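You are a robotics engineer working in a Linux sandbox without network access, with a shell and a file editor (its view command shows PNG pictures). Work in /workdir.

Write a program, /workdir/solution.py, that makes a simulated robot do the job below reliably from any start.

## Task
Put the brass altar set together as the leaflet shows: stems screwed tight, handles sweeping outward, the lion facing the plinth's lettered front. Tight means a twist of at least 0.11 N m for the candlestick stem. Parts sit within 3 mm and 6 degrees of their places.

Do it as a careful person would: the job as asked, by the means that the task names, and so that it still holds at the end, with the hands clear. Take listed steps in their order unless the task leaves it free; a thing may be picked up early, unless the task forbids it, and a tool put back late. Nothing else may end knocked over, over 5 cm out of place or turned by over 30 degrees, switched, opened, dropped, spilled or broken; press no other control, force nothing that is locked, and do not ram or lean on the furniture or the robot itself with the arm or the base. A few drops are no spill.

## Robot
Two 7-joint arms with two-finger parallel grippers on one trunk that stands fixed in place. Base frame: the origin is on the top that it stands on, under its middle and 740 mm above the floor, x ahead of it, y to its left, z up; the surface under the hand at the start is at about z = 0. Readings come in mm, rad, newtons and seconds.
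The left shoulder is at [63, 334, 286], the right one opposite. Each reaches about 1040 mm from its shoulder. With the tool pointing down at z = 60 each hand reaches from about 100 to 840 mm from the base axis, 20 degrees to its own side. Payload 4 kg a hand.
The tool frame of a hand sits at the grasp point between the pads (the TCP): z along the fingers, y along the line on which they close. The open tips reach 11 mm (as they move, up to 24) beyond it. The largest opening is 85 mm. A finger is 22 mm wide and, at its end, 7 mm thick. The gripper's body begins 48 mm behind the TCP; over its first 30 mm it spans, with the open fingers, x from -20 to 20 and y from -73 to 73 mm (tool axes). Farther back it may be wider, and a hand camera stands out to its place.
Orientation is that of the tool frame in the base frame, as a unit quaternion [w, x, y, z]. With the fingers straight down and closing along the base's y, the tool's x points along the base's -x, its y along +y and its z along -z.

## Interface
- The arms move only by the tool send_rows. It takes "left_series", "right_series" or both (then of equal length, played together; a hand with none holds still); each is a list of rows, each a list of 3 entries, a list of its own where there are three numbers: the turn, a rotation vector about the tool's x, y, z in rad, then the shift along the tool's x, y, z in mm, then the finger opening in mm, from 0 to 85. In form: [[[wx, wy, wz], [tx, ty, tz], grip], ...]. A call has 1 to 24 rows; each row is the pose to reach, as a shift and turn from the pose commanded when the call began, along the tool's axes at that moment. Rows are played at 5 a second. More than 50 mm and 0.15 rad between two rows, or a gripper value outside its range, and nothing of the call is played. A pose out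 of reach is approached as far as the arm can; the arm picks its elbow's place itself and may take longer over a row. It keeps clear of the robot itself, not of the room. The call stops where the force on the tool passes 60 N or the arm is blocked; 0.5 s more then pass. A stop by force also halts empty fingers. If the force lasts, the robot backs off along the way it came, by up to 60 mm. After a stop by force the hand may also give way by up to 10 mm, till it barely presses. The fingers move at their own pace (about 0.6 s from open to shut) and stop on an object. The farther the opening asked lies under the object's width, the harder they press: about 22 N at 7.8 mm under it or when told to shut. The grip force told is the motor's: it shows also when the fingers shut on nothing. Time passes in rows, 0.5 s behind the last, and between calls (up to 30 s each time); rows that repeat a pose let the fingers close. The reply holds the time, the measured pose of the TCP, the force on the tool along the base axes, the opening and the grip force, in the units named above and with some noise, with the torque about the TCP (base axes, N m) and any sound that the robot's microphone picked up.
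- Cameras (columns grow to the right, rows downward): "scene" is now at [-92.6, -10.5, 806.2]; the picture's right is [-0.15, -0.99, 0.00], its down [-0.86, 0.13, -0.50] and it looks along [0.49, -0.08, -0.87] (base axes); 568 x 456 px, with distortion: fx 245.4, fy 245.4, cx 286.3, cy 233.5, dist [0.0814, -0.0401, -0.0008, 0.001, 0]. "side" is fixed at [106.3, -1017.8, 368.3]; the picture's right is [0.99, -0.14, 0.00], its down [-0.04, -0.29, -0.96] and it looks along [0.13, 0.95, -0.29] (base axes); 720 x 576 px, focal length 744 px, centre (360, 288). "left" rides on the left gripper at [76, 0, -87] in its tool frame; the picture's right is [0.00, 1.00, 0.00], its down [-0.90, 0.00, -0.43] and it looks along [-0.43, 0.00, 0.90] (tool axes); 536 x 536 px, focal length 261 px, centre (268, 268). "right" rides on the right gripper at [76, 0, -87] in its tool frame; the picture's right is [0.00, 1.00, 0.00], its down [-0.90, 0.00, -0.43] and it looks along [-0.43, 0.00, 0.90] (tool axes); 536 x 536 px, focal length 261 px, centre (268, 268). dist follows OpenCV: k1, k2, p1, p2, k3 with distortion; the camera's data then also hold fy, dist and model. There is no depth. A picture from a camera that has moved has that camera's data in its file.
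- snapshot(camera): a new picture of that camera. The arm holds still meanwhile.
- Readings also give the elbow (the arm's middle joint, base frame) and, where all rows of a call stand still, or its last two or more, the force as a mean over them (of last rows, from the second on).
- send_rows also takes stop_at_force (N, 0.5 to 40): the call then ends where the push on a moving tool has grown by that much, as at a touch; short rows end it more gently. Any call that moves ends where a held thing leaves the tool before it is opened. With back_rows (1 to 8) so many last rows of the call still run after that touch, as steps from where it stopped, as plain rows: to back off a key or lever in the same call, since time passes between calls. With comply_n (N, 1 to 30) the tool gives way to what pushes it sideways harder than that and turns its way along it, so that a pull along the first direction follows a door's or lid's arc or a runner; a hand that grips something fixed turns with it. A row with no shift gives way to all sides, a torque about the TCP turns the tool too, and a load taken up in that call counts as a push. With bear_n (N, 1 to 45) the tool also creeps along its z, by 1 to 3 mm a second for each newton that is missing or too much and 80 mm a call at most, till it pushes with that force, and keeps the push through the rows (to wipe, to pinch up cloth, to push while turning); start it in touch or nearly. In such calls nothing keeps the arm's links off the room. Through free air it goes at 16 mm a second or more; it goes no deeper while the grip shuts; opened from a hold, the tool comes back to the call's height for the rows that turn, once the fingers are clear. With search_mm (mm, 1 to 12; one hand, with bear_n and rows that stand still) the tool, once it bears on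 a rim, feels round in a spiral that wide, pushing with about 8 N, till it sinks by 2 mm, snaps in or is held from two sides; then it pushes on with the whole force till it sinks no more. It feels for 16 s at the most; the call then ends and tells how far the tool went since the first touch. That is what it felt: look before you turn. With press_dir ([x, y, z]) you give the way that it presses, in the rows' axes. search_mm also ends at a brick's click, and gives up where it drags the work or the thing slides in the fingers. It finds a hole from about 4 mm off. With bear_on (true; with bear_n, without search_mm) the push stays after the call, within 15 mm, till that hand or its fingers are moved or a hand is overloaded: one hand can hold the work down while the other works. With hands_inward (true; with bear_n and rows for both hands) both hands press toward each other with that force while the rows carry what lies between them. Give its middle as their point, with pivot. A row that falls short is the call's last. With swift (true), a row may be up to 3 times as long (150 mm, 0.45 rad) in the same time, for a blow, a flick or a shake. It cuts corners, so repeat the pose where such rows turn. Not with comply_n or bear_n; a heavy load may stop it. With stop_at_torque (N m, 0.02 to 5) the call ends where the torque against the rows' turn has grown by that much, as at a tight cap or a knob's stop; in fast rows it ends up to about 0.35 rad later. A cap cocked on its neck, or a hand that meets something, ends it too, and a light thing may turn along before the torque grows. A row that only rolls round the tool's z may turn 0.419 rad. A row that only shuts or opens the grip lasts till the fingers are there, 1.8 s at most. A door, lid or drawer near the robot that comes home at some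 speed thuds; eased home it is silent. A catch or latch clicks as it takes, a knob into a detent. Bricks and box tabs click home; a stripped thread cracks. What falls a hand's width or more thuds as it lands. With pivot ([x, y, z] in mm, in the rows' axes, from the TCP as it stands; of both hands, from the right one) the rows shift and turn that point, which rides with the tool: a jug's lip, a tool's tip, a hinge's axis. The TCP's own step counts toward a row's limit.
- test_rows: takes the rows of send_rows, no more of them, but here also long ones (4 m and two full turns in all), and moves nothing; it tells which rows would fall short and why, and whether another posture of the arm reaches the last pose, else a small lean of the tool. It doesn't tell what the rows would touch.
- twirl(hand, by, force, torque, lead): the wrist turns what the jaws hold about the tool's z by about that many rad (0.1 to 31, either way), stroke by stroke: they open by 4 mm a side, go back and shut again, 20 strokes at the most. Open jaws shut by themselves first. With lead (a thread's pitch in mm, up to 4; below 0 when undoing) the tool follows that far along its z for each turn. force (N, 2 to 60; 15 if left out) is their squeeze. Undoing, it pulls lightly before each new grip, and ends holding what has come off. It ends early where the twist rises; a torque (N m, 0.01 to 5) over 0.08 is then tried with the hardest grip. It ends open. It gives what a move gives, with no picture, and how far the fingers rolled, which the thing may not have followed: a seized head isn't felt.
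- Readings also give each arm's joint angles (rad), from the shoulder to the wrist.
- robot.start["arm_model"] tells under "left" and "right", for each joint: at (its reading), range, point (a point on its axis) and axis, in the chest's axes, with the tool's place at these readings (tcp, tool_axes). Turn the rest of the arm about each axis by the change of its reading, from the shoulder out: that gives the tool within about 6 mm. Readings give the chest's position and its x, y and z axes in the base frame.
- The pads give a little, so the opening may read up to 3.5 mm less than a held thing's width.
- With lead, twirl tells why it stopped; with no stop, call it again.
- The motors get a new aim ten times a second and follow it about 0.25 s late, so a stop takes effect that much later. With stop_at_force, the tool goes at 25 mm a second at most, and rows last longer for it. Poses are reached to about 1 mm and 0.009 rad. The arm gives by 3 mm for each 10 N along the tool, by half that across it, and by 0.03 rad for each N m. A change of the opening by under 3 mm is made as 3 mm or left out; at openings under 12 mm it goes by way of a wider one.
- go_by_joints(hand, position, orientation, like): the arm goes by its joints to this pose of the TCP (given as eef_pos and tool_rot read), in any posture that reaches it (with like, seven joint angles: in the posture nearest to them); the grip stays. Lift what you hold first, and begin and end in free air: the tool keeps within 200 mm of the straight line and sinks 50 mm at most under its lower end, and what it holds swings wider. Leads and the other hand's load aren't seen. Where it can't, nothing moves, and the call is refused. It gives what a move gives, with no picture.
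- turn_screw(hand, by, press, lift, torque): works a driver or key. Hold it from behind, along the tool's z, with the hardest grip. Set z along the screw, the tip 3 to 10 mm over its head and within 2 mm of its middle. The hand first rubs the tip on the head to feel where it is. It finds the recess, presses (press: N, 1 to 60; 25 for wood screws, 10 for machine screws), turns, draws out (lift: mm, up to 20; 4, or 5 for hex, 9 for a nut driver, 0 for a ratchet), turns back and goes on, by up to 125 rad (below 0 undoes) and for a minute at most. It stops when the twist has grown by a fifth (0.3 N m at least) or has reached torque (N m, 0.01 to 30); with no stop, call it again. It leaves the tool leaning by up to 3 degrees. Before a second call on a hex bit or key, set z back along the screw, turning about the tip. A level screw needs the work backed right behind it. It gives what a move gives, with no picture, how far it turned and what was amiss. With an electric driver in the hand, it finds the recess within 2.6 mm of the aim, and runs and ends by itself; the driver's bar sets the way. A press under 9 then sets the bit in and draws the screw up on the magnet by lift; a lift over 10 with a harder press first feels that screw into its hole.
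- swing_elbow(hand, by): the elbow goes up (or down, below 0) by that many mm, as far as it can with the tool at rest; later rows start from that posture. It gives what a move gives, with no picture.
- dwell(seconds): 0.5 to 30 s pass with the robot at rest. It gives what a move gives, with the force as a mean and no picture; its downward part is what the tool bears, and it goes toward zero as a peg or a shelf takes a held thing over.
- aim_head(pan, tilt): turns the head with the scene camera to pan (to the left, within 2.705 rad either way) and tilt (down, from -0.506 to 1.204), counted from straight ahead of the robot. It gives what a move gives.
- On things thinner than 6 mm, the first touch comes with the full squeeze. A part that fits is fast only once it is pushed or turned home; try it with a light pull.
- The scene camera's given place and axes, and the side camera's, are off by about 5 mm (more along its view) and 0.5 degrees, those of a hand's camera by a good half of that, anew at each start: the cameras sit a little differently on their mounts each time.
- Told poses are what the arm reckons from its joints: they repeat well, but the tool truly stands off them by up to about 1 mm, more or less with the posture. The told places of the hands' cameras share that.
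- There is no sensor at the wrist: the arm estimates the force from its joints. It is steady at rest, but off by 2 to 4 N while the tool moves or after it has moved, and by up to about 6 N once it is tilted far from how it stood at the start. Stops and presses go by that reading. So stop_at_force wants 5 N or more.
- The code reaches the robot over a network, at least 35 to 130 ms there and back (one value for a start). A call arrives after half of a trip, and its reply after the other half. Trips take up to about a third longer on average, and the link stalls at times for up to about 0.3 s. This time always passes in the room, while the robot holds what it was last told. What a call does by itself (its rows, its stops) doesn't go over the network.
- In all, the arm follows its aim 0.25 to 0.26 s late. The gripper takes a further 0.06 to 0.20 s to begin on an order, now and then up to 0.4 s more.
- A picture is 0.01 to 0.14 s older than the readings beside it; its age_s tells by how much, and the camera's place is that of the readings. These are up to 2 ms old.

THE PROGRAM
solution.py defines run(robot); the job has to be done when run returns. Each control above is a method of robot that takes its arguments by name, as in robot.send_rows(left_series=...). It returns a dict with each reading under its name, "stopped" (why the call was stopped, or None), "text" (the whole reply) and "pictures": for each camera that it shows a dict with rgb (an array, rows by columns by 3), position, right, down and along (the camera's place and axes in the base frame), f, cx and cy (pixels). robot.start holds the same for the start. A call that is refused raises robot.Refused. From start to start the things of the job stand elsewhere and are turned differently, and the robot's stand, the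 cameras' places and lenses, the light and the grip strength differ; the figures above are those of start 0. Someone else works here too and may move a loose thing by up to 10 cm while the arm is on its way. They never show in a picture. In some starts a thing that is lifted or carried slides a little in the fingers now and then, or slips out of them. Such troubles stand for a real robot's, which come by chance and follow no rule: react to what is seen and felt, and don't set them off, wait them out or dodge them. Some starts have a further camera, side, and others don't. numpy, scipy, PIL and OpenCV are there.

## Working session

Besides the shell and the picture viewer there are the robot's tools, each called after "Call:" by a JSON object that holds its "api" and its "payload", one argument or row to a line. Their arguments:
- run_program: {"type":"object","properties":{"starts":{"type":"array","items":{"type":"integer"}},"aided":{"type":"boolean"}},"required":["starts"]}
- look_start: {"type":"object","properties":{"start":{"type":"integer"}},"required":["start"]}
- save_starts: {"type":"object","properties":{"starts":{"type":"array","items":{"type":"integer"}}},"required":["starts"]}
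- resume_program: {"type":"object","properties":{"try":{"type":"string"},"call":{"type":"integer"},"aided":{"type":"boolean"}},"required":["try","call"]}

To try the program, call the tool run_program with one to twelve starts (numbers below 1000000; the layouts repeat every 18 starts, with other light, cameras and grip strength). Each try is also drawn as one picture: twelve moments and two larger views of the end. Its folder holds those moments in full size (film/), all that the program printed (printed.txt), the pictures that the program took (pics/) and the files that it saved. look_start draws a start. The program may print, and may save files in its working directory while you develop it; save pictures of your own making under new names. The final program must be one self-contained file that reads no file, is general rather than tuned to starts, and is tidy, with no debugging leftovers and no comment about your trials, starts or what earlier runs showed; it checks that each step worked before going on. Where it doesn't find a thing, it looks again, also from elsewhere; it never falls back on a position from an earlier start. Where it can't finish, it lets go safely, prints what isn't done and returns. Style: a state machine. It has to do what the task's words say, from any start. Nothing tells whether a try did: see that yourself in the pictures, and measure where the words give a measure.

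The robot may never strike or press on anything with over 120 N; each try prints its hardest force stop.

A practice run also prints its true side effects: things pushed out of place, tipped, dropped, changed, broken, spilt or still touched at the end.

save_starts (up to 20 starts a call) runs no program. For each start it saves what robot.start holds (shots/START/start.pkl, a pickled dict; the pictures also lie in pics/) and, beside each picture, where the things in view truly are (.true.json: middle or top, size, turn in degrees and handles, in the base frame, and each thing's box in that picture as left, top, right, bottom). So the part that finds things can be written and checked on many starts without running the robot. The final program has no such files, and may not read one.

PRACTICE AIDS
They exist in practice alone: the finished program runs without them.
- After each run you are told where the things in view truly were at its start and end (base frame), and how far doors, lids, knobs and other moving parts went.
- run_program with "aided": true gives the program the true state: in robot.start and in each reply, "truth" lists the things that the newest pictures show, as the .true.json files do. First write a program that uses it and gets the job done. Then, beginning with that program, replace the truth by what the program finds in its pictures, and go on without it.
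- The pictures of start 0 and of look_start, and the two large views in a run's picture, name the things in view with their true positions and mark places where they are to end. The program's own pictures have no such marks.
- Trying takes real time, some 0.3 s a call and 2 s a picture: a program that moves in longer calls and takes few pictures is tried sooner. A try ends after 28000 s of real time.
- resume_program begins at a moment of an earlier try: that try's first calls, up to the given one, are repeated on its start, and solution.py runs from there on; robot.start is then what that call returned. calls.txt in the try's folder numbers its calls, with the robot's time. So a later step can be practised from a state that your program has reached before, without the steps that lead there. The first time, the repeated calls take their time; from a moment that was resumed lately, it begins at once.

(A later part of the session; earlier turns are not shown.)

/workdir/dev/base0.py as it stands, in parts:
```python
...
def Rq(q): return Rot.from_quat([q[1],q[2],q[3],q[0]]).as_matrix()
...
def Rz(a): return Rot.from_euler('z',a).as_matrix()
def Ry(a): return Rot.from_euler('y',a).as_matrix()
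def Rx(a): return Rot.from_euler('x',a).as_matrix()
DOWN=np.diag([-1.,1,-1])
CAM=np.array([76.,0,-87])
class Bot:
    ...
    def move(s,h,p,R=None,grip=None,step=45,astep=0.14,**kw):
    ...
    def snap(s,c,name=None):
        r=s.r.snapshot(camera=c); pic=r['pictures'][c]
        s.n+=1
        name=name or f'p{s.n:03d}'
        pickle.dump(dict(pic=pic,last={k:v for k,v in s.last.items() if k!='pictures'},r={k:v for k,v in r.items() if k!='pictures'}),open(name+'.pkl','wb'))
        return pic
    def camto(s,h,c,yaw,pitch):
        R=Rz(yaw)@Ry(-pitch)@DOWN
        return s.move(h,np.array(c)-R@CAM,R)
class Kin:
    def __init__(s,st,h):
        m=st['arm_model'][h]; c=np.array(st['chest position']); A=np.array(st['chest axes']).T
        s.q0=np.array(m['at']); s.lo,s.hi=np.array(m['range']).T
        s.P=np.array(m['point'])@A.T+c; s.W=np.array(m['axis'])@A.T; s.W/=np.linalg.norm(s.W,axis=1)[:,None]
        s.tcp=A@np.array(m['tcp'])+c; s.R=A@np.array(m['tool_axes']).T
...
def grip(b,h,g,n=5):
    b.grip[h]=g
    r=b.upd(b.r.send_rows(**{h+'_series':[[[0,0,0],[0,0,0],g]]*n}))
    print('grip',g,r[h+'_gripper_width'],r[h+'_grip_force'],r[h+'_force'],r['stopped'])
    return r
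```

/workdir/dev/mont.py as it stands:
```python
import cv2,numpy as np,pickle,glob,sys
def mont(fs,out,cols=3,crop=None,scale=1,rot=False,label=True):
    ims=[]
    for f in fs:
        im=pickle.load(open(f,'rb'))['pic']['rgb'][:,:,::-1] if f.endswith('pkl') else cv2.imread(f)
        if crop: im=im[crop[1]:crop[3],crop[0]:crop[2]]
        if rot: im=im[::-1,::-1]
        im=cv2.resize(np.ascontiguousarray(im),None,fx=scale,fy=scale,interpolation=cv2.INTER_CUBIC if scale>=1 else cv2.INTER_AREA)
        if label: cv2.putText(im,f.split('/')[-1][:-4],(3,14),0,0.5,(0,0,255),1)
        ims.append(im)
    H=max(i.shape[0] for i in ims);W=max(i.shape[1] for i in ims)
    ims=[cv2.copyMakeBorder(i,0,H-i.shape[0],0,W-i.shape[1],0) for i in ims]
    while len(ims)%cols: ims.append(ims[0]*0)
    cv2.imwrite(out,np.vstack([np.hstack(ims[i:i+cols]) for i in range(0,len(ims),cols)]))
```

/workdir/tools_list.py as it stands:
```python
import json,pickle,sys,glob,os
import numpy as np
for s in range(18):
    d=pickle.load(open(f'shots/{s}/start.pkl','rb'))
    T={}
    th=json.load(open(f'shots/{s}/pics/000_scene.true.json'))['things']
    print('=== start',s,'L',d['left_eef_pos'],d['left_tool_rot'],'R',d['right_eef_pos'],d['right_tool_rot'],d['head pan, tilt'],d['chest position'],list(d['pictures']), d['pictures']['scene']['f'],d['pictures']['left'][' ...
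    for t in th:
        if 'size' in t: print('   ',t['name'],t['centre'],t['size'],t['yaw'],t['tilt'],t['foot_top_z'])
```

Call:
{"api": "run_program", "payload": {
  "starts": [2],
  "aided": true
}}

```text
start 2: the program ran to its end; ended at 205 s after 126 calls; force stops 3, the hardest at 69 N; side effects: none; picture: runs/004_start2/film.png
truly, at the start (base frame, mm): altar plinth middle [373.0, 111.0, 31.0], turned 96.0 degrees; brass urn middle [379.0, -145.0, 51.0], turned -70.0 degrees; urn handle middle [251.0, -94.0, 45.0], turned -76.0 degrees; urn handle middle [267.0, -157.0, 45.0], turned -76.0 degrees; lion lid middle [195.0, 60.0, 32.0], turned -110.0 degrees; drip pan middle [422.0, 388.0, 7.0], turned -176.0 degrees; candle socket middle [342.0, 302.0, 16.0], turned 22.0 degrees; drip pan middle [243.0, 541.0, 7.0], turned 173.0 degrees; candle socket middle [287.0, 463.0, 16.0], turned 166.0 degrees; candlestick stem middle [197.0, 287.0, 45.0], turned -74.0 degrees; candlestick stem middle [347.0, -264.0, 45.0], turned -72.0 degrees; altar set leaflet middle [576.0, 464.0, 133.0], turned -89.0 degrees; handle stand middle [259.0, -126.0, 10.0], turned -76.0 degrees; red gift box lid flap middle [530.0, 100.0, 2.0], turned to -0.0 degrees (shut 90.0, open 0.0); red gift box left lid wing middle [595.0, 6.0, 2.0], turned to 0.0 degrees (shut 90.0, open 0.0); gift box leaflet middle [551.0, -280.0, 133.0], turned 90.0 degrees
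truly, at the end (base frame, mm): altar plinth middle [373.0, 111.0, 31.0], turned 96.0 degrees; brass urn middle [379.0, -145.0, 51.0], turned -70.0 degrees; urn handle middle [251.0, -93.0, 45.0], turned -76.0 degrees; urn handle middle [267.0, -156.0, 45.0], turned -76.0 degrees; lion lid middle [230.0, 138.0, 32.0], turned -118.0 degrees; drip pan middle [422.0, 388.0, 7.0], turned -176.0 degrees; candle socket middle [342.0, 302.0, 16.0], turned 22.0 degrees; drip pan middle [243.0, 541.0, 7.0], turned 173.0 degrees; candle socket middle [287.0, 463.0, 16.0], turned 166.0 degrees; candlestick stem middle [197.0, 287.0, 45.0], turned -74.0 degrees; candlestick stem middle [347.0, -264.0, 45.0], turned -74.0 degrees; handle stand middle [259.0, -125.0, 10.0], turned -76.0 degrees; red gift box lid flap middle [530.0, 100.0, 2.0], turned to -0.0 degrees (shut 90.0, open 0.0); red gift box right lid wing middle [595.0, 194.0, 2.0], turned to 0.0 degrees (shut 90.0, open 0.0); altar set leaflet middle [576.0, 464.0, 133.0], turned -89.0 degrees; red gift box lid middle [597.0, 100.0, 2.0], turned to -0.0 degrees (shut 90.0, open 0.0)
truly, parts that move: red gift box lid flap turns from 90 (shut) to 0 (open) degrees: -0 at the start, -0 to -0 on the way, -0 at the end; red gift box left lid wing turns from 90 (shut) to 0 (open) degrees: 0 at the start, 0 to 0 on the way, 0 at the end; red gift box left back ear turns from 90 (shut) to 0 (open) degrees: 0 at the start, 0 to 0 on the way, 0 at the end; red gift box lid turns from 90 (shut) to 0 (open) degrees: -0 at the start, -0 to -0 on the way, -0 at the end; red gift box right lid wing turns from 90 (shut) to 0 (open) degrees: 0 at the start, 0 to 0 on the way, 0 at the end; red gift box right back ear turns from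 90 (shut) to 0 (open) degrees: 0 at the start, 0 to 0 on the way, 0 at the end
.5] err [  2.6 -52.8  65.8] [-0.141 -0.137  0.16 ] q [0.621, 1.131, -1.089, 1.173, -2.21, -1.155, -0.717] t 166.8
grip 50 50.6 0.0 [-1.7, -1.4, -1.2] None
STOP stopped in row 4 (right hand): the force on the tool passed its limit at 62 N (the readings are from after the stop) (hand on the other arm); the commanded pose is now the measured one
right move [342. 302. 300.] err [  14.3  -32.7 -155.2] [-0.112 -0.055  0.154] q [0.75, 1.138, -1.045, 0.848, -2.307, -1.405, -0.559] t 170.8
refused it found no way there; nothing moved
right move [251. -94. 134.] err [-6.9 -2.2 21.3] [ 0.069 -0.041  0.013] q [0.302, 0.351, -0.745, 2.112, -2.855, -0.867, -2.56] t 174.7
right move [251. -94.  84.] err [-0.2  0.  -0.2] [ 0.007 -0.008 -0.004] q [0.447, 0.475, -0.581, 2.257, -2.637, -0.546, -2.742] t 176.4
grip 0 12.2 29.5 [-0.5, -0.4, 0.8] None
right move [251. -94. 370.] err [-1.2 -0.9 -0.1] [-0.007  0.001 -0.005] q [-0.627, 0.113, -1.628, 1.66, -3.025, -1.484, -2.334] t 180.9
handle lift [0.0, 0.4, -1.9] 12.2
refused it found no way there; nothing moved
left move [340.   31.9 277.9] err [-0.1 -0.4  0.4] [-0.002  0.004 -0.005] q [-0.082, 1.028, -0.096, 2.368, -1.492, 1.728, -2.894] t 182.9
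right move [340.   0. 370.] err [ 0.6  0.2 -0.4] [-0.002  0.    -0.002] q [0.131, 0.646, -1.464, 1.292, -2.491, -1.728, -1.449] t 185.5
right move [340.   0. 370.] err [ 0.1  0.  -0.2] [0.003 0.001 0.008] q [0.173, 0.534, -1.237, 1.288, -2.641, -1.655, -2.126] t 187.4
right move [340.   0. 370.] err [-0.6 -0.   0.6] [ 0.001  0.001 -0.002] q [0.234, 0.452, -1.044, 1.295, -2.756, -1.604, -2.784] t 189.5
right move [340.   0. 370.] err [ 0.4 -0.4  0. ] [ 0.008 -0.004 -0.004] q [0.141, 0.641, -1.452, 1.288, -2.492, -1.733, -1.442] t 192.7
right move [340.  -41.3 364.9] err [-0.4 -0.1 -0.4] [-0.004 -0.004  0.   ] q [-0.803, 1.002, -2.051, 2.033, -2.461, -0.789, -1.353] t 194.8
left move [340.  226.9 277.9] err [-1.3  0.5  0. ] [ 0.002  0.001 -0.004] q [-0.499, 0.997, 0.161, 2.19, -0.949, 1.909, -3.033] t 196.4
refused it found no way there; nothing moved
right move [251. -94. 109.] err [ 0.6  0.1 -0.7] [-0.006 -0.005  0.001] q [0.262, 0.469, -0.831, 2.231, -2.557, -0.667, -2.841] t 199.6
right move [251.  -94.   84.5] err [0.8 0.3 0.2] [0.005 0.006 0.001] q [0.311, 0.522, -0.757, 2.257, -2.494, -0.59, -2.885] t 201.4
grip 50 50.6 0.2 [0.6, -0.7, 0.5] None
right move [251. -94. 300.] err [-0.7 -0.7 -0.2] [-0.003  0.002  0.002] q [-0.23, 0.079, -1.175, 1.854, -3.065, -1.255, -2.295] t 205.1
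```

```bash
cd /workdir; d=runs/004_start2; head -c 1500 $d/printed.txt; echo; grep -v " move " $d/printed.txt | tail -n +2 | cut -c1-220; python3 -c "
from dev.mont import *
d='runs/004_start2/'
mont([d+f'{n}_{k}.pkl' for n in ('urn','stem','handle') for k in ('side0.0','side-0.8','side-1.6','under')],'v/a.png',4,crop=(148,60,388,300),scale=1.7)
"
```

```text
left move [400. 400. 380.] err [-0.1  0.1  0.6] [ 0.    -0.002  0.002] q [0.337, 0.073, 0.6, 1.559, -0.042, 1.522, -2.878] t 1.6
refused it found no way there; nothing moved
{'stopped': None, 'text': 'right hand would fall short: row 1, 2 (row 1: joint 4 at its end (1 is at the shoulder); short by 172.0 mm and 0.0 rad; no clear posture reaches the last pose from here)', 'right hand would fall short': 'row 1, 2 (row 1: joint 4 at its end (1 is at the shoulder); short by 172.0 mm and 0.0 rad; no clear posture reaches the last pose from here)', 'truth': [{'name': 'altar plinth', 'centre': [373.0, 111.0, 31.0], 'size': [300.0, 110.0, 61.0], 'yaw': 96.0, 'tilt': 0, 'foot_top_z': [0.0, 61.0]}, {'name': 'brass urn', 'centre': [379.0, -145.0, 51.0], 'size': [118.0, 84.0, 102.0], 'yaw': -70.0, 'tilt': 0, 'foot_top_z': [0.0, 102.0]}, {'name': 'urn handle', 'centre': [251.0, -94.0, 45.0], 'size': [34.0, 12.0, 72.0], 'yaw': -76.0, 'tilt': 0, 'foot_top_z': [9.0, 81.0]}, {'name': 'urn handle', 'centre': [267.0, -157.0, 45.0], 'size': [34.0, 12.0, 72.0], 'yaw': -76.0, 'tilt': 0, 'foot_top_z': [9.0, 81.0]}, {'name': 'lion lid', 'centre': [195.0, 60.0, 32.0], 'size': [53.0, 53.0, 63.0], 'yaw': -110.0, 'tilt': 0, 'foot_top_z': [0.0, 63.0]}, {'name': 'drip pan', 'centre': [422.0, 388.0, 7.0], 'size': [54.0, 54.0, 13.0], 'yaw': -176.0, 'tilt': 0, 'foot_top_z': [0.0, 13.0]}, {'name': 'candle socket', 'centre': [342.0, 302.0, 16.0], 'size':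 [24.0, 24.0, 31.0], 'yaw': 22.0, 'tilt': 0, 'foot_top_z':
{'stopped': None, 'text': 'right hand would fall short: row 1, 2 (row 1: joint 4 at its end (1 is at the shoulder); short by 172.0 mm and 0.0 rad; no clear posture reaches the last pose from here)', 'right hand would fal
right goj [ 0.2   0.18 -0.39  1.69  0.07  1.28  1.32] [0.218, 0.18, -0.361, 1.698, 0.066, 1.274, 1.323] [ 0.1 -0.3  0.1] None 5.6
grip 0 49.9 29.6 [-0.2, 0.3, -0.6] None
urn lift [0.6, -0.1, -6.1] 49.9
refused it found no way there; nothing moved
right goj [ 0.2   0.18 -0.39  1.69  0.07  1.28  1.32] [0.192, 0.182, -0.391, 1.696, 0.068, 1.272, 1.321] [-0.3  0.1  0.4] None 38.1
grip 85 85.1 0.0 [0.6, 0.0, 0.9] None
right goj [ 0.85  0.31 -0.52  1.56  0.16  1.32  1.4 ] [0.831, 0.311, -0.553, 1.564, 0.171, 1.312, 1.391] [-0.6  0.2 -0.3] None 47.5
grip 0 0.0 24.2 [1.5, -1.4, 0.8] None
lid lift [0.1, 0.2, -0.2] 0.0
right goj [ 1.26  0.3   0.57  1.33  2.98 -1.55 -0.71] [1.227, 0.298, 0.524, 1.332, 2.988, -1.55, -0.716] [ 0.3  0.1 -0.3] None 65.5
right goj [ 0.85  0.31 -0.52  1.56  0.16  1.32  1.4 ] [0.864, 0.307, -0.503, 1.56, 0.152, 1.316, 1.401] [ 0.2  0.3 -0.5] None 87.3
grip 50 50.6 0.0 [0.8, 0.0, 0.3] None
right goj [-1.13  0.11 -1.45  1.87 -3.02 -1.26 -0.35] [-1.138, 0.106, -1.442, 1.871, -3.032, -1.257, -0.335] [ 0.2 -0.4 -0.3] None 105.3
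grip 0 26.2 29.6 [0.7, -0.6, 1.0] None
stem lift [0.6, -1.2, -1.2] 26.2
refused it found no way there; nothing moved
right goj [-1.13  0.11 -1.45  1.87 -3.02 -1.26 -0.35] [-1.131, 0.115, -1.447, 1.868, -3.023, -1.262, -0.353] [0.2 0.  0.4] None 132.5
grip 50 50.6 0.1 [1.0, -0.5, 1.1] None
no ik [342, 302, 300]
STOP stopped in row 2 (right hand): the arm was blocked (hand on the other arm); the commanded pose is now the measured one
grip 0 0.0 23.0 [1.5, -0.6, -0.3] None
STOP stopped in row 4 (right hand): the arm was blocked (hand on the other arm); the commanded pose is now the measured one
sock lift [1.2, -1.9, 0.7] 0.0
refused it found no way there; nothing moved
STOP stopped in row 3 (right hand): the force on the tool passed its limit at 69 N (the readings are from after the stop) (hand on the other arm); the commanded pose is now the measured one
no ik [342, 302, 300]
STOP stopped in row 10 (right hand): the force on the tool passed its limit at 60 N (the readings are from after the stop) (hand on the other arm); the commanded pose is now the measured one
grip 50 50.6 0.0 [-1.7, -1.4, -1.2] None
STOP stopped in row 4 (right hand): the force on the tool passed its limit at 62 N (the readings are from after the stop) (hand on the other arm); the commanded pose is now the measured one
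refused it found no way there; nothing moved
grip 0 12.2 29.5 [-0.5, -0.4, 0.8] None
handle lift [0.0, 0.4, -1.9] 12.2
refused it found no way there; nothing moved
refused it found no way there; nothing moved
grip 50 50.6 0.2 [0.6, -0.7, 0.5] None
```

View /workdir/v/a.png

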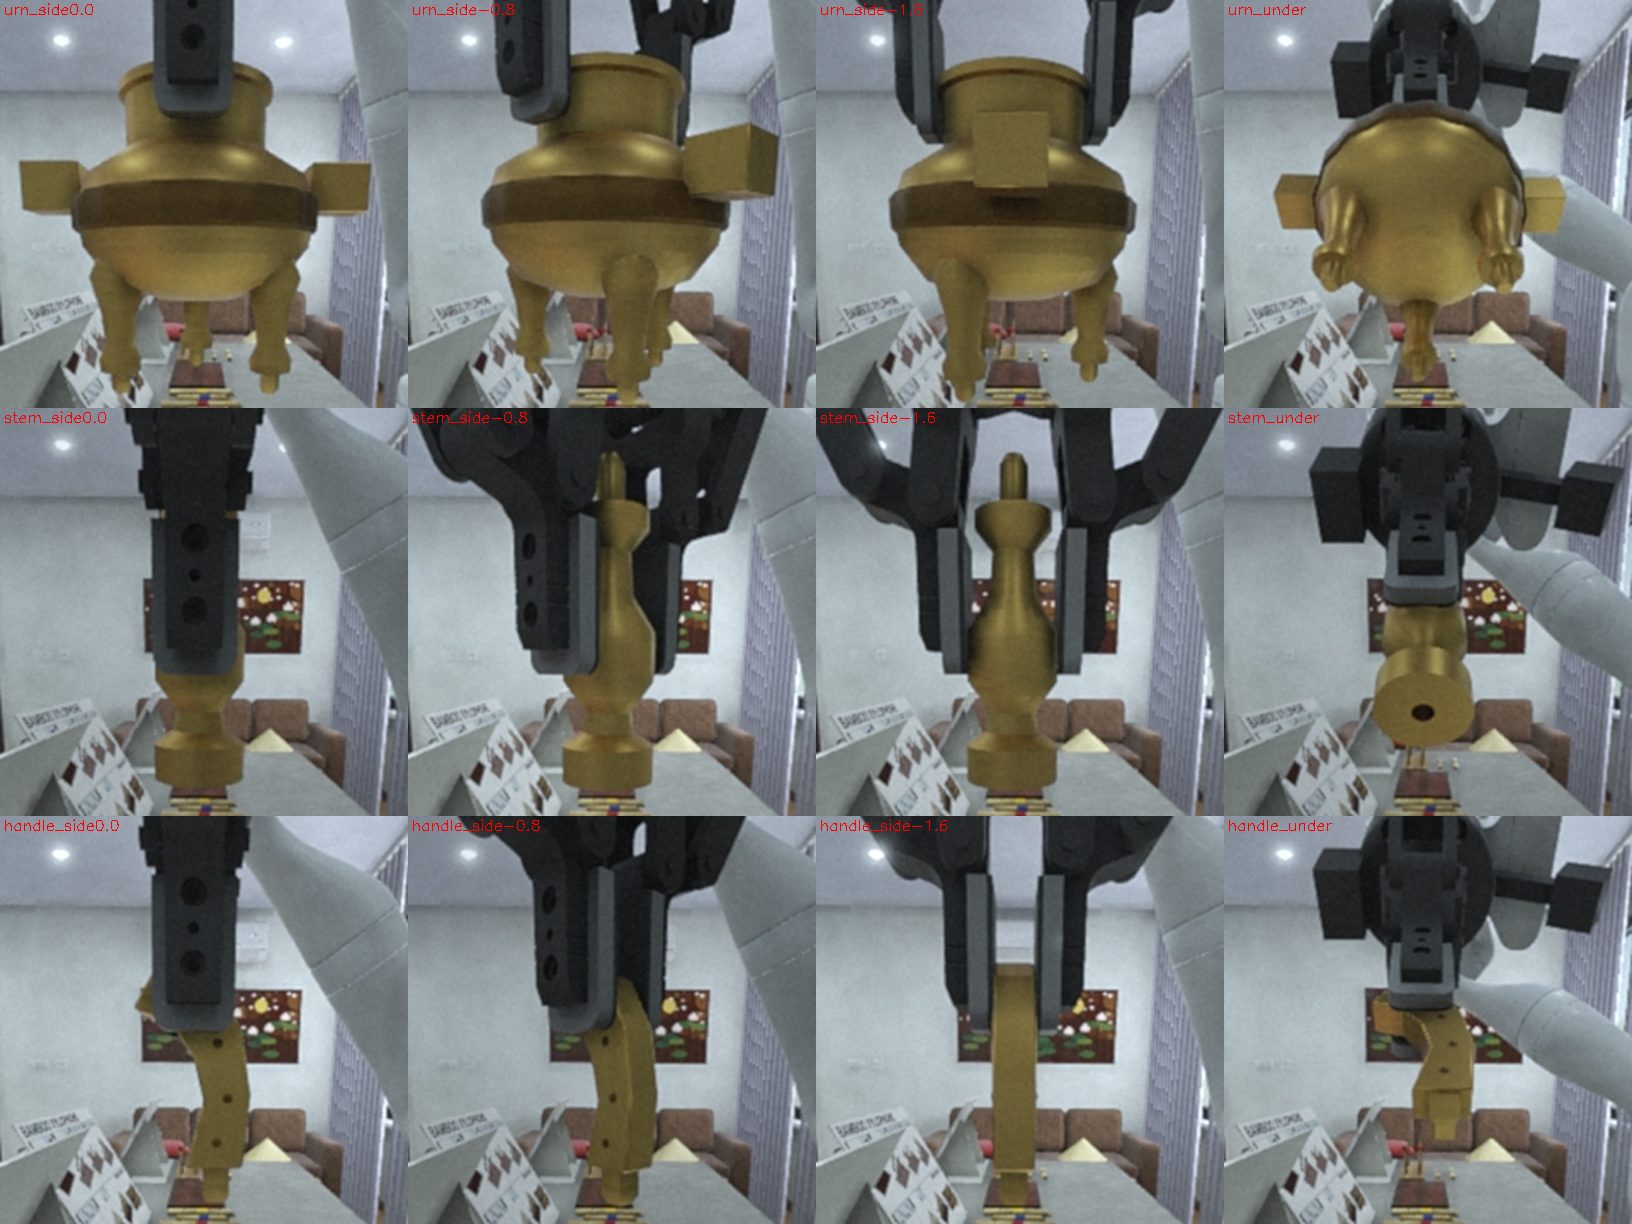

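```bash
cd /workdir; python3 -c "
from dev.mont import *
d='runs/004_start2/'
mont([d+f'{n}.pkl' for n in ('lid_side0.0','lid_side-1.6','stem_under','urn_held','stem_held','handle_held')],'v/a.png',3,crop=(0,0,536,470),scale=1.0)
"
```

```text
(no output)
```

View /workdir/v/a.png

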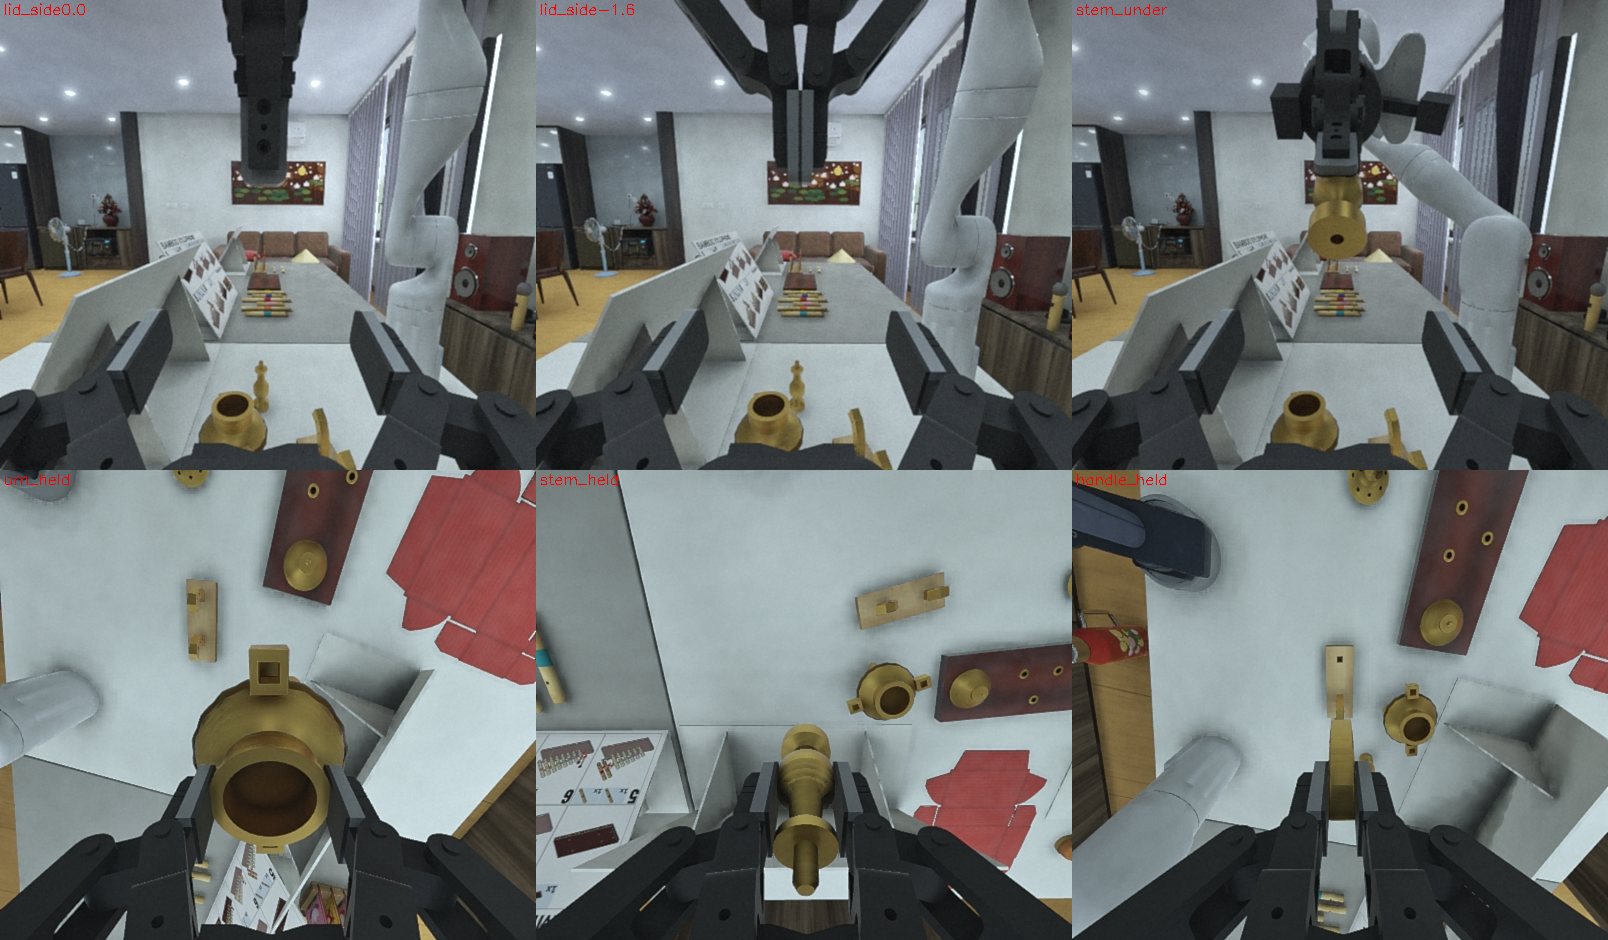

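```bash
cd /workdir
cat > dev/x1.py <<'E'
def run(robot):
    b=Bot(robot); D=np.radians
    RL=np.column_stack([[0,0,1.],np.cross([0,-1,0],[0,0,1.]),[0,-1,0]])
    RL=Rx(-0.25)@RL
    b.move('left',[400,400,380])
    b.move('left',np.array([340,330,330])-RL@CAM,RL)
    b.move('right',[340,-60,330],Rz(-0.5)@DOWN)
    for g in (85,50,20):
      grip(b,'right',g)
      for a in (0,-1.57):
        b.move('right',[340,0,300],Rz(a)@DOWN); b.snap('left',f'hand{g}_{a:.1f}')
    def show(name,tn,c,z,yaw,dz,op,dist):
        R=Rz(yaw)@DOWN
        b.move('right',[c[0],c[1],200],R,grip=op)
        b.move('right',[c[0],c[1],z+50],R); 
        r=robot.snapshot(camera='right')
        t=min([t for t in r['truth'] if t['name']==tn],key=lambda t:np.hypot(t['centre'][0]-c[0],t['centre'][1]-c[1])); print(t); c=t['centre']
        b.move('right',[c[0],c[1],z+50],R); b.snap('right',name+'_pre')
        b.move('right',[c[0],c[1],z],R,step=15); grip(b,'right',0); b.snap('right',name+'_grip')
        r=b.move('right',[c[0],c[1],200],R); print(name,'lift',r['right_force'],r['right_gripper_width'])
        b.move('right',[340,-50,200],Rz(-0.8)@DOWN); b.move('right',[340,0,330+dz],Rz(0)@DOWN); b.snap('right',name+'_held')
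        b.move('left',np.array([340,dist,330])-RL@CAM,RL)
        for a in (0,-0.8,-1.57):
            b.move('right',[340,0,330+dz],Rz(a)@DOWN); b.snap('left',f'{name}_side{a:.1f}')
        b.move('right',[340,0,330+dz],Rz(0)@DOWN)
        R2=Rx(0.9)@DOWN
        b.move('right',np.array([340,-10,340])-R2[:,2]*dz,R2); b.snap('left',f'{name}_under')
        b.move('left',np.array([340,330,330])-RL@CAM,RL)
        b.move('right',[340,-50,200],Rz(-0.8)@DOWN)
        b.move('right',[c[0],c[1],200],R)
        b.move('right',[c[0],c[1],z+25],R);b.move('right',[c[0],c[1],z+0.5],R,step=5); grip(b,'right',op)
        b.move('right',[c[0],c[1],200],R)
    show('lid','lion lid',[181,12],68,D(-110),40,50,125)
    show('pan','drip pan',[205,99],21,D(-60),15,75,120)
    show('sock','candle socket',[191,273],36,D(-40),20,50,115)
    b.move('right',[340,-250,330],Rz(-1.57)@DOWN)
    b.move('left',[340,300,330],RL)
    for i,(yaw,pitch,d) in enumerate([(-1.2,0.9,120),(-1.57,1.05,120)]):
        R=Rz(yaw)@Ry(-pitch)@DOWN
        ray=R@np.array([0.1,0,1.]); ray/=np.linalg.norm(ray)
        b.camto('left',np.array([353,99,50])-ray*d+[0,0,100],yaw,pitch)
        b.camto('left',np.array([353,99,50])-ray*d+[0,0,10],yaw,pitch); b.snap('left',f'foot{i}')
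E
cat dev/base0.py dev/x1.py > solution.py
```

```text
(no output)
```

Call:
{"api": "run_program", "payload": {
  "starts": [9],
  "aided": true
}}

```text
start 9: the program did not end by itself; ended at 24575 s after 32535 calls; force stops 0; side effects: none; picture: runs/005_start9/film.png
truly, at the start (base frame, mm): altar plinth middle [351.0, -11.0, 31.0], turned -91.0 degrees; brass urn middle [360.0, -262.0, 51.0], turned 77.0 degrees; urn handle middle [187.0, -339.0, 45.0], turned -63.0 degrees; urn handle middle [216.0, -397.0, 45.0], turned -63.0 degrees; lion lid middle [181.0, 12.0, 32.0], turned -110.0 degrees; drip pan middle [484.0, 112.0, 7.0], turned 180.0 degrees; candle socket middle [191.0, 273.0, 16.0], turned -62.0 degrees; drip pan middle [205.0, 99.0, 7.0], turned 107.0 degrees; candle socket middle [210.0, 379.0, 16.0], turned -96.0 degrees; candlestick stem middle [320.0, 241.0, 14.0], turned -89.0 degrees; candlestick stem middle [367.0, -405.0, 14.0], turned 114.0 degrees; gift box leaflet middle [551.0, -380.0, 133.0], turned 90.0 degrees; red gift box left lid wing middle [595.0, -95.0, 2.0], turned to 0.0 degrees (shut 90.0, open 0.0); red gift box right lid wing middle [595.0, 94.0, 2.0], turned to 0.0 degrees (shut 90.0, open 0.0); red gift box lid flap middle [530.0, 0.0, 2.0], turned to -0.0 degrees (shut 90.0, open 0.0); altar set leaflet middle [587.0, 370.0, 133.0], turned -92.0 degrees
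truly, at the end (base frame, mm): altar plinth middle [351.0, -11.0, 31.0], turned -91.0 degrees; brass urn middle [360.0, -262.0, 51.0], turned 77.0 degrees; urn handle middle [187.0, -339.0, 45.0], turned -63.0 degrees; urn handle middle [216.0, -397.0, 45.0], turned -63.0 degrees; lion lid middle [182.0, 11.0, 32.0], turned -111.0 degrees; drip pan middle [484.0, 112.0, 7.0], turned 180.0 degrees; candle socket middle [191.0, 273.0, 16.0], turned -62.0 degrees; drip pan middle [205.0, 99.0, 7.0], turned 106.0 degrees; candle socket middle [210.0, 379.0, 16.0], turned -96.0 degrees; candlestick stem middle [320.0, 241.0, 14.0], turned -89.0 degrees; candlestick stem middle [367.0, -405.0, 14.0], turned 114.0 degrees; altar set leaflet middle [587.0, 370.0, 133.0], turned -92.0 degrees; red gift box right lid wing middle [595.0, 94.0, 2.0], turned to 0.0 degrees (shut 90.0, open 0.0); red gift box lid flap middle [530.0, 0.0, 2.0], turned to -0.0 degrees (shut 90.0, open 0.0); red gift box lid middle [597.0, 0.0, 2.0], turned to -0.0 degrees (shut 90.0, open 0.0); red gift box right back ear middle [670.0, 107.0, 2.0], turned to 0.0 degrees (shut 90.0, open 0.0)
truly, parts that move: red gift box left lid wing turns from 90 (shut) to 0 (open) degrees: 0 at the start, 0 to 0 on the way, 0 at the end; red gift box right lid wing turns from 90 (shut) to 0 (open) degrees: 0 at the start, 0 to 0 on the way, 0 at the end; red gift box lid flap turns from 90 (shut) to 0 (open) degrees: -0 at the start, -0 to -0 on the way, -0 at the end; red gift box lid turns from 90 (shut) to 0 (open) degrees: -0 at the start, -0 to -0 on the way, -0 at the end; red gift box right back ear turns from 90 (shut) to 0 (open) degrees: 0 at the start, 0 to 0 on the way, 0 at the end; red gift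 box back wall turns from 90 (shut) to 0 (open) degrees: -0 at the start, -0 to -0 on the way, -0 at the end
 1.087, 0.572] t 104.2
right move [191. 273. 200.] err [  2.2 -39.5  -0.9] [ 0.002 -0.007  0.075] q [1.079, 0.796, -0.564, 1.124, 0.41, 1.332, 0.768] t 105.5
right move [191. 273.  86.] err [  2.3 -39.5 113.8] [-0.003 -0.008  0.077] q [1.079, 0.794, -0.564, 1.126, 0.408, 1.33, 0.768] t 106.3
{'name': 'candle socket', 'centre': [191.0, 273.0, 16.0], 'size': [24.0, 24.0, 31.0], 'yaw': -62.0, 'tilt': 0, 'foot_top_z': [0.0, 31.0]}
right move [191. 273.  86.] err [  2.3 -39.5 113.8] [-0.003 -0.008  0.077] q [1.079, 0.794, -0.564, 1.126, 0.408, 1.33, 0.768] t 107.3
right move [191. 273.  36.] err [  2.3 -39.5 163.8] [-0.003 -0.008  0.077] q [1.079, 0.794, -0.564, 1.126, 0.408, 1.33, 0.768] t 108.1
grip 0 0.0 27.3 [0.6, 0.4, -1.1] None
right move [191. 273. 200.] err [  2.3 -39.5  -0.3] [-0.    -0.006  0.077] q [1.079, 0.794, -0.564, 1.126, 0.408, 1.33, 0.768] t 110.9
sock lift [0.6, 0.4, -1.0] 0.0
right move [340. -50. 200.] err [ 0.2 -0.1 -1.3] [-0.005  0.013 -0.003] q [0.291, 0.403, -0.653, 1.826, 0.274, 1.0, 1.293] t 113.0
right move [340.   0. 350.] err [-0.4  1.5 -0.7] [ 0.008 -0.004  0.002] q [0.312, 0.415, -0.878, 1.349, 0.323, 1.527, 1.976] t 114.8
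left move [340.   11.9 277.9] err [-0.2  0.3 -0.6] [-0.005 -0.    -0.004] q [-0.796, 1.913, -1.433, 2.342, -0.969, 0.113, 2.873] t 116.5
right move [340.   0. 350.] err [-0.3 -0.1  0.1] [ 0.002 -0.004  0.004] q [0.298, 0.408, -0.881, 1.356, 0.314, 1.518, 1.983] t 117.2
right move [340.   0. 350.] err [0.3 0.5 0.3] [-0.     0.004  0.001] q [0.396, 0.365, -0.695, 1.356, 0.227, 1.499, 1.267] t 119.0
right move [340.   0. 350.] err [ 0.2 -0.2 -0.2] [ 0.004  0.001 -0.001] q [0.496, 0.335, -0.532, 1.363, 0.164, 1.487, 0.555] t 120.9
right move [340.   0. 350.] err [ 0.  -0.6  0.1] [-0.002 -0.002 -0.004] q [0.3, 0.405, -0.873, 1.358, 0.307, 1.515, 1.998] t 123.9
right move [340.  -25.7 352.4] err [0.  0.5 0.3] [ 0.002 -0.001 -0.003] q [-0.993, 0.396, -1.553, 2.04, -0.595, 0.723, 3.06] t 126.0
left move [340.  226.9 277.9] err [ 0.2 -0.3  1.7] [0.004 0.001 0.002] q [-1.335, 1.464, -1.086, 2.162, -0.517, 0.998, 2.363] t 128.4
right move [340. -50. 200.] err [-0.1 -0.3  1. ] [0.001 0.002 0.001] q [0.36, 0.386, -0.567, 1.819, 0.239, 1.007, 1.318] t 131.8
right move [191. 273. 200.] err [ 11.9 -26.3  -0.1] [-0.001 -0.002  0.011] q [1.096, 0.822, -0.525, 1.054, 0.387, 1.354, 0.873] t 134.0
right move [191. 273.  61.] err [ 12.1 -26.5 139.1] [-0.001 -0.002  0.011] q [1.096, 0.82, -0.525, 1.056, 0.386, 1.354, 0.873] t 134.8
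```

```bash
cd /workdir; d=$(ls -d runs/005*); grep -v " move " $d/printed.txt | cut -c1-200; python3 -c "
from dev.mont import *
d='$d/'
mont([d+f'{n}_{k}.pkl' for n in ('lid','pan','sock') for k in ('side0.0','side-0.8','side-1.6','under')],'v/a.png',4,crop=(178,100,358,280),scale=2.2)
mont([d+f'hand{g}_{k}.pkl' for g in (85,20) for k in ('0.0','-1.6')],'v/b.png',4,crop=(168,20,368,280),scale=2)
"
```

```text
grip 85 85.1 0.1 [2.0, -2.2, 1.4] None
grip 50 49.9 0.1 [0.4, 0.2, 1.7] None
grip 20 20.5 0.0 [1.3, 0.1, 0.8] None
{'name': 'lion lid', 'centre': [181.0, 12.0, 32.0], 'size': [53.0, 53.0, 63.0], 'yaw': -110.0, 'tilt': 0, 'foot_top_z': [0.0, 63.0]}
grip 0 34.8 34.5 [2.1, 0.2, 0.9] None
lid lift [0.9, 0.6, -2.5] 34.8
grip 50 49.9 0.0 [-1.6, -0.4, 1.2] None
{'name': 'drip pan', 'centre': [205.0, 99.0, 7.0], 'size': [54.0, 54.0, 13.0], 'yaw': 107.0, 'tilt': 0, 'foot_top_z': [0.0, 13.0]}
grip 0 52.4 34.4 [0.4, 0.2, 2.7] None
pan lift [0.5, 0.6, 2.4] 52.4
grip 75 75.7 0.0 [0.0, 0.2, 1.9] None
{'name': 'candle socket', 'centre': [191.0, 273.0, 16.0], 'size': [24.0, 24.0, 31.0], 'yaw': -62.0, 'tilt': 0, 'foot_top_z': [0.0, 31.0]}
grip 0 0.0 27.3 [0.6, 0.4, -1.1] None
sock lift [0.6, 0.4, -1.0] 0.0
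```

View /workdir/v/a.png

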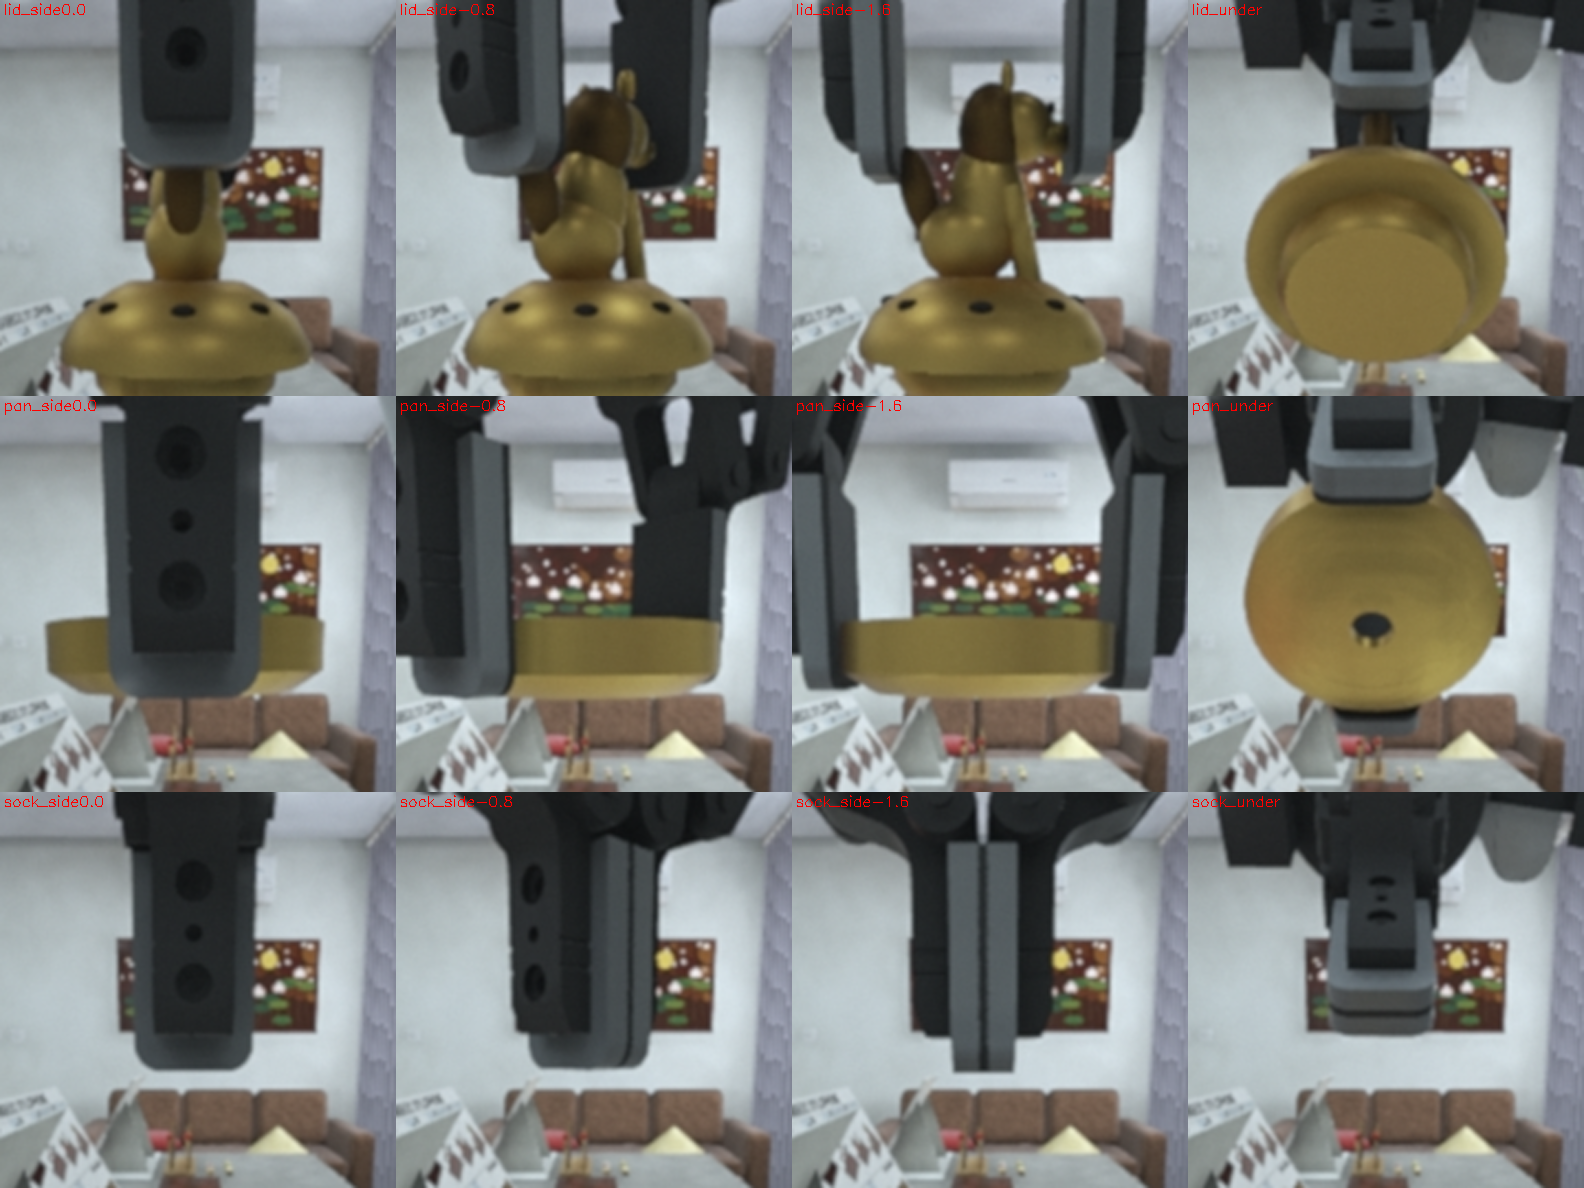

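```bash
cd /workdir
rm -rf runs/005_start9/calls.txt; tail -c 3000 runs/005_start9/printed.txt | tail -3 | cut -c1-200; du -sh runs; df -h . | tail -1
```

```text
right move [340. -50. 200.] err [-0.1 -0.3  1. ] [0.001 0.002 0.001] q [0.36, 0.386, -0.567, 1.819, 0.239, 1.007, 1.318] t 131.8
right move [191. 273. 200.] err [ 11.9 -26.3  -0.1] [-0.001 -0.002  0.011] q [1.096, 0.822, -0.525, 1.054, 0.387, 1.354, 0.873] t 134.0
right move [191. 273.  61.] err [ 12.1 -26.5 139.1] [-0.001 -0.002  0.011] q [1.096, 0.82, -0.525, 1.056, 0.386, 1.354, 0.873] t 134.8
129M	runs
/dev/vda        252G  1.6G   80G   2% /
```

View /workdir/v/b.png

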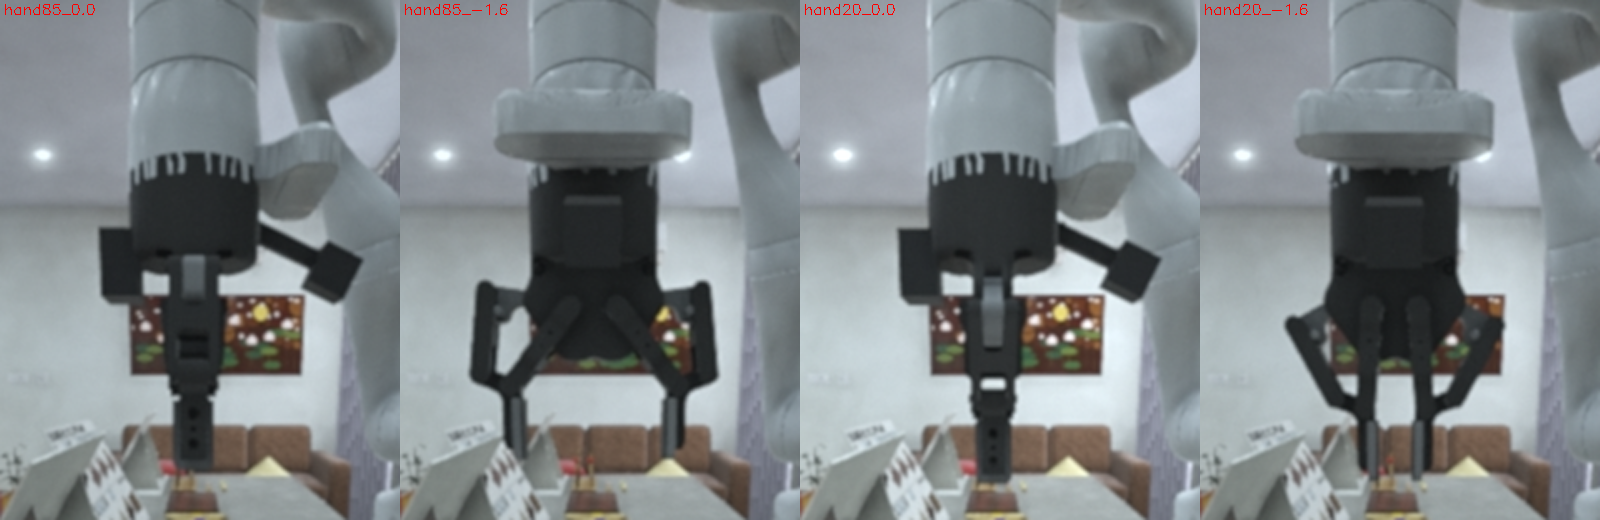

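```bash
cd /workdir; cat > dev/rect.py <<'E'
import numpy as np,cv2,pickle
from dev.base0 import *
def rect(f,axis,xr,zr,s,step=10,off=0,origin=(0,0)):
    d=pickle.load(open(f,'rb')); pic=d['pic']; L=d['last']
    p=np.array(L['right_eef_pos']); R=Rq(L['right_tool_rot'])
    u=np.arange(xr[0]*s,xr[1]*s)/s; v=np.arange(zr[1]*s,zr[0]*s,-1)/s
    U,V=np.meshgrid(u,v)
    X=p+(U[...,None]+origin[0])*R[:,axis]-(V[...,None]+origin[1])*R[:,2]+off*R[:,1-axis]
    C=(X-pic['position'])@np.array([pic['right'],pic['down'],pic['along']]).T
    mx=pic['f']*C[...,0]/C[...,2]+pic['cx']-0.5; my=pic['f']*C[...,1]/C[...,2]+pic['cy']-0.5
    im=cv2.remap(np.ascontiguousarray(pic['rgb'][:,:,::-1]),mx.astype('f4'),my.astype('f4'),cv2.INTER_CUBIC)
    im=np.clip(im*1.4,0,255).astype('u1'); g=im.copy()
    for a in range(-300,300,step):
        x=int((a-xr[0])*s); y=int((zr[1]-a)*s)
        cv2.line(g,(x,0),(x,9999),(255,255,0),1); cv2.line(g,(0,y),(9999,y),(255,255,0),1)
    im=cv2.addWeighted(im,0.75,g,0.25,0)
    for a in range(-300,300,step):
        x=int((a-xr[0])*s); y=int((zr[1]-a)*s)
        cv2.putText(im,str(a),(x-8,im.shape[0]-3),0,0.35,(0,0,255),1); cv2.putText(im,str(a),(0,y+4),0,0.35,(0,0,255),1)
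    return im
E
python3 -c "
from dev.rect import *
d='runs/005_start9/'
ims=[rect(d+'hand85_0.0.pkl',0,(-70,110),(-30,190),2.6,20),rect(d+'hand85_-1.6.pkl',1,(-80,80),(-30,190),2.6,20),rect(d+'hand50_-1.6.pkl',1,(-80,80),(-30,190),2.6,20),rect(d+'hand20_-1.6.pkl',1,(-80,80),(-30,190),2.6,20)]
cv2.imwrite('v/a.png',np.hstack(ims))
d4='runs/004_start2/'
ims=[rect(d4+'urn_side0.0.pkl',0,(-65,65),(-5,110),6,10,origin=(0,-108)),rect(d4+'stem_side-1.6.pkl',1,(-22,22),(-5,110),6,10,origin=(0,-56)),rect(d4+'handle_side0.0.pkl',0,(-25,25),(-5,110),6,10,off=-6,origin=(0,-84)),rect(d+'lid_side-1.6.pkl',1,(-32,32),(-5,110),6,10,origin=(0,-68))]
cv2.imwrite('v/b.png',np.hstack(ims))
"
```

```text
(no output)
```

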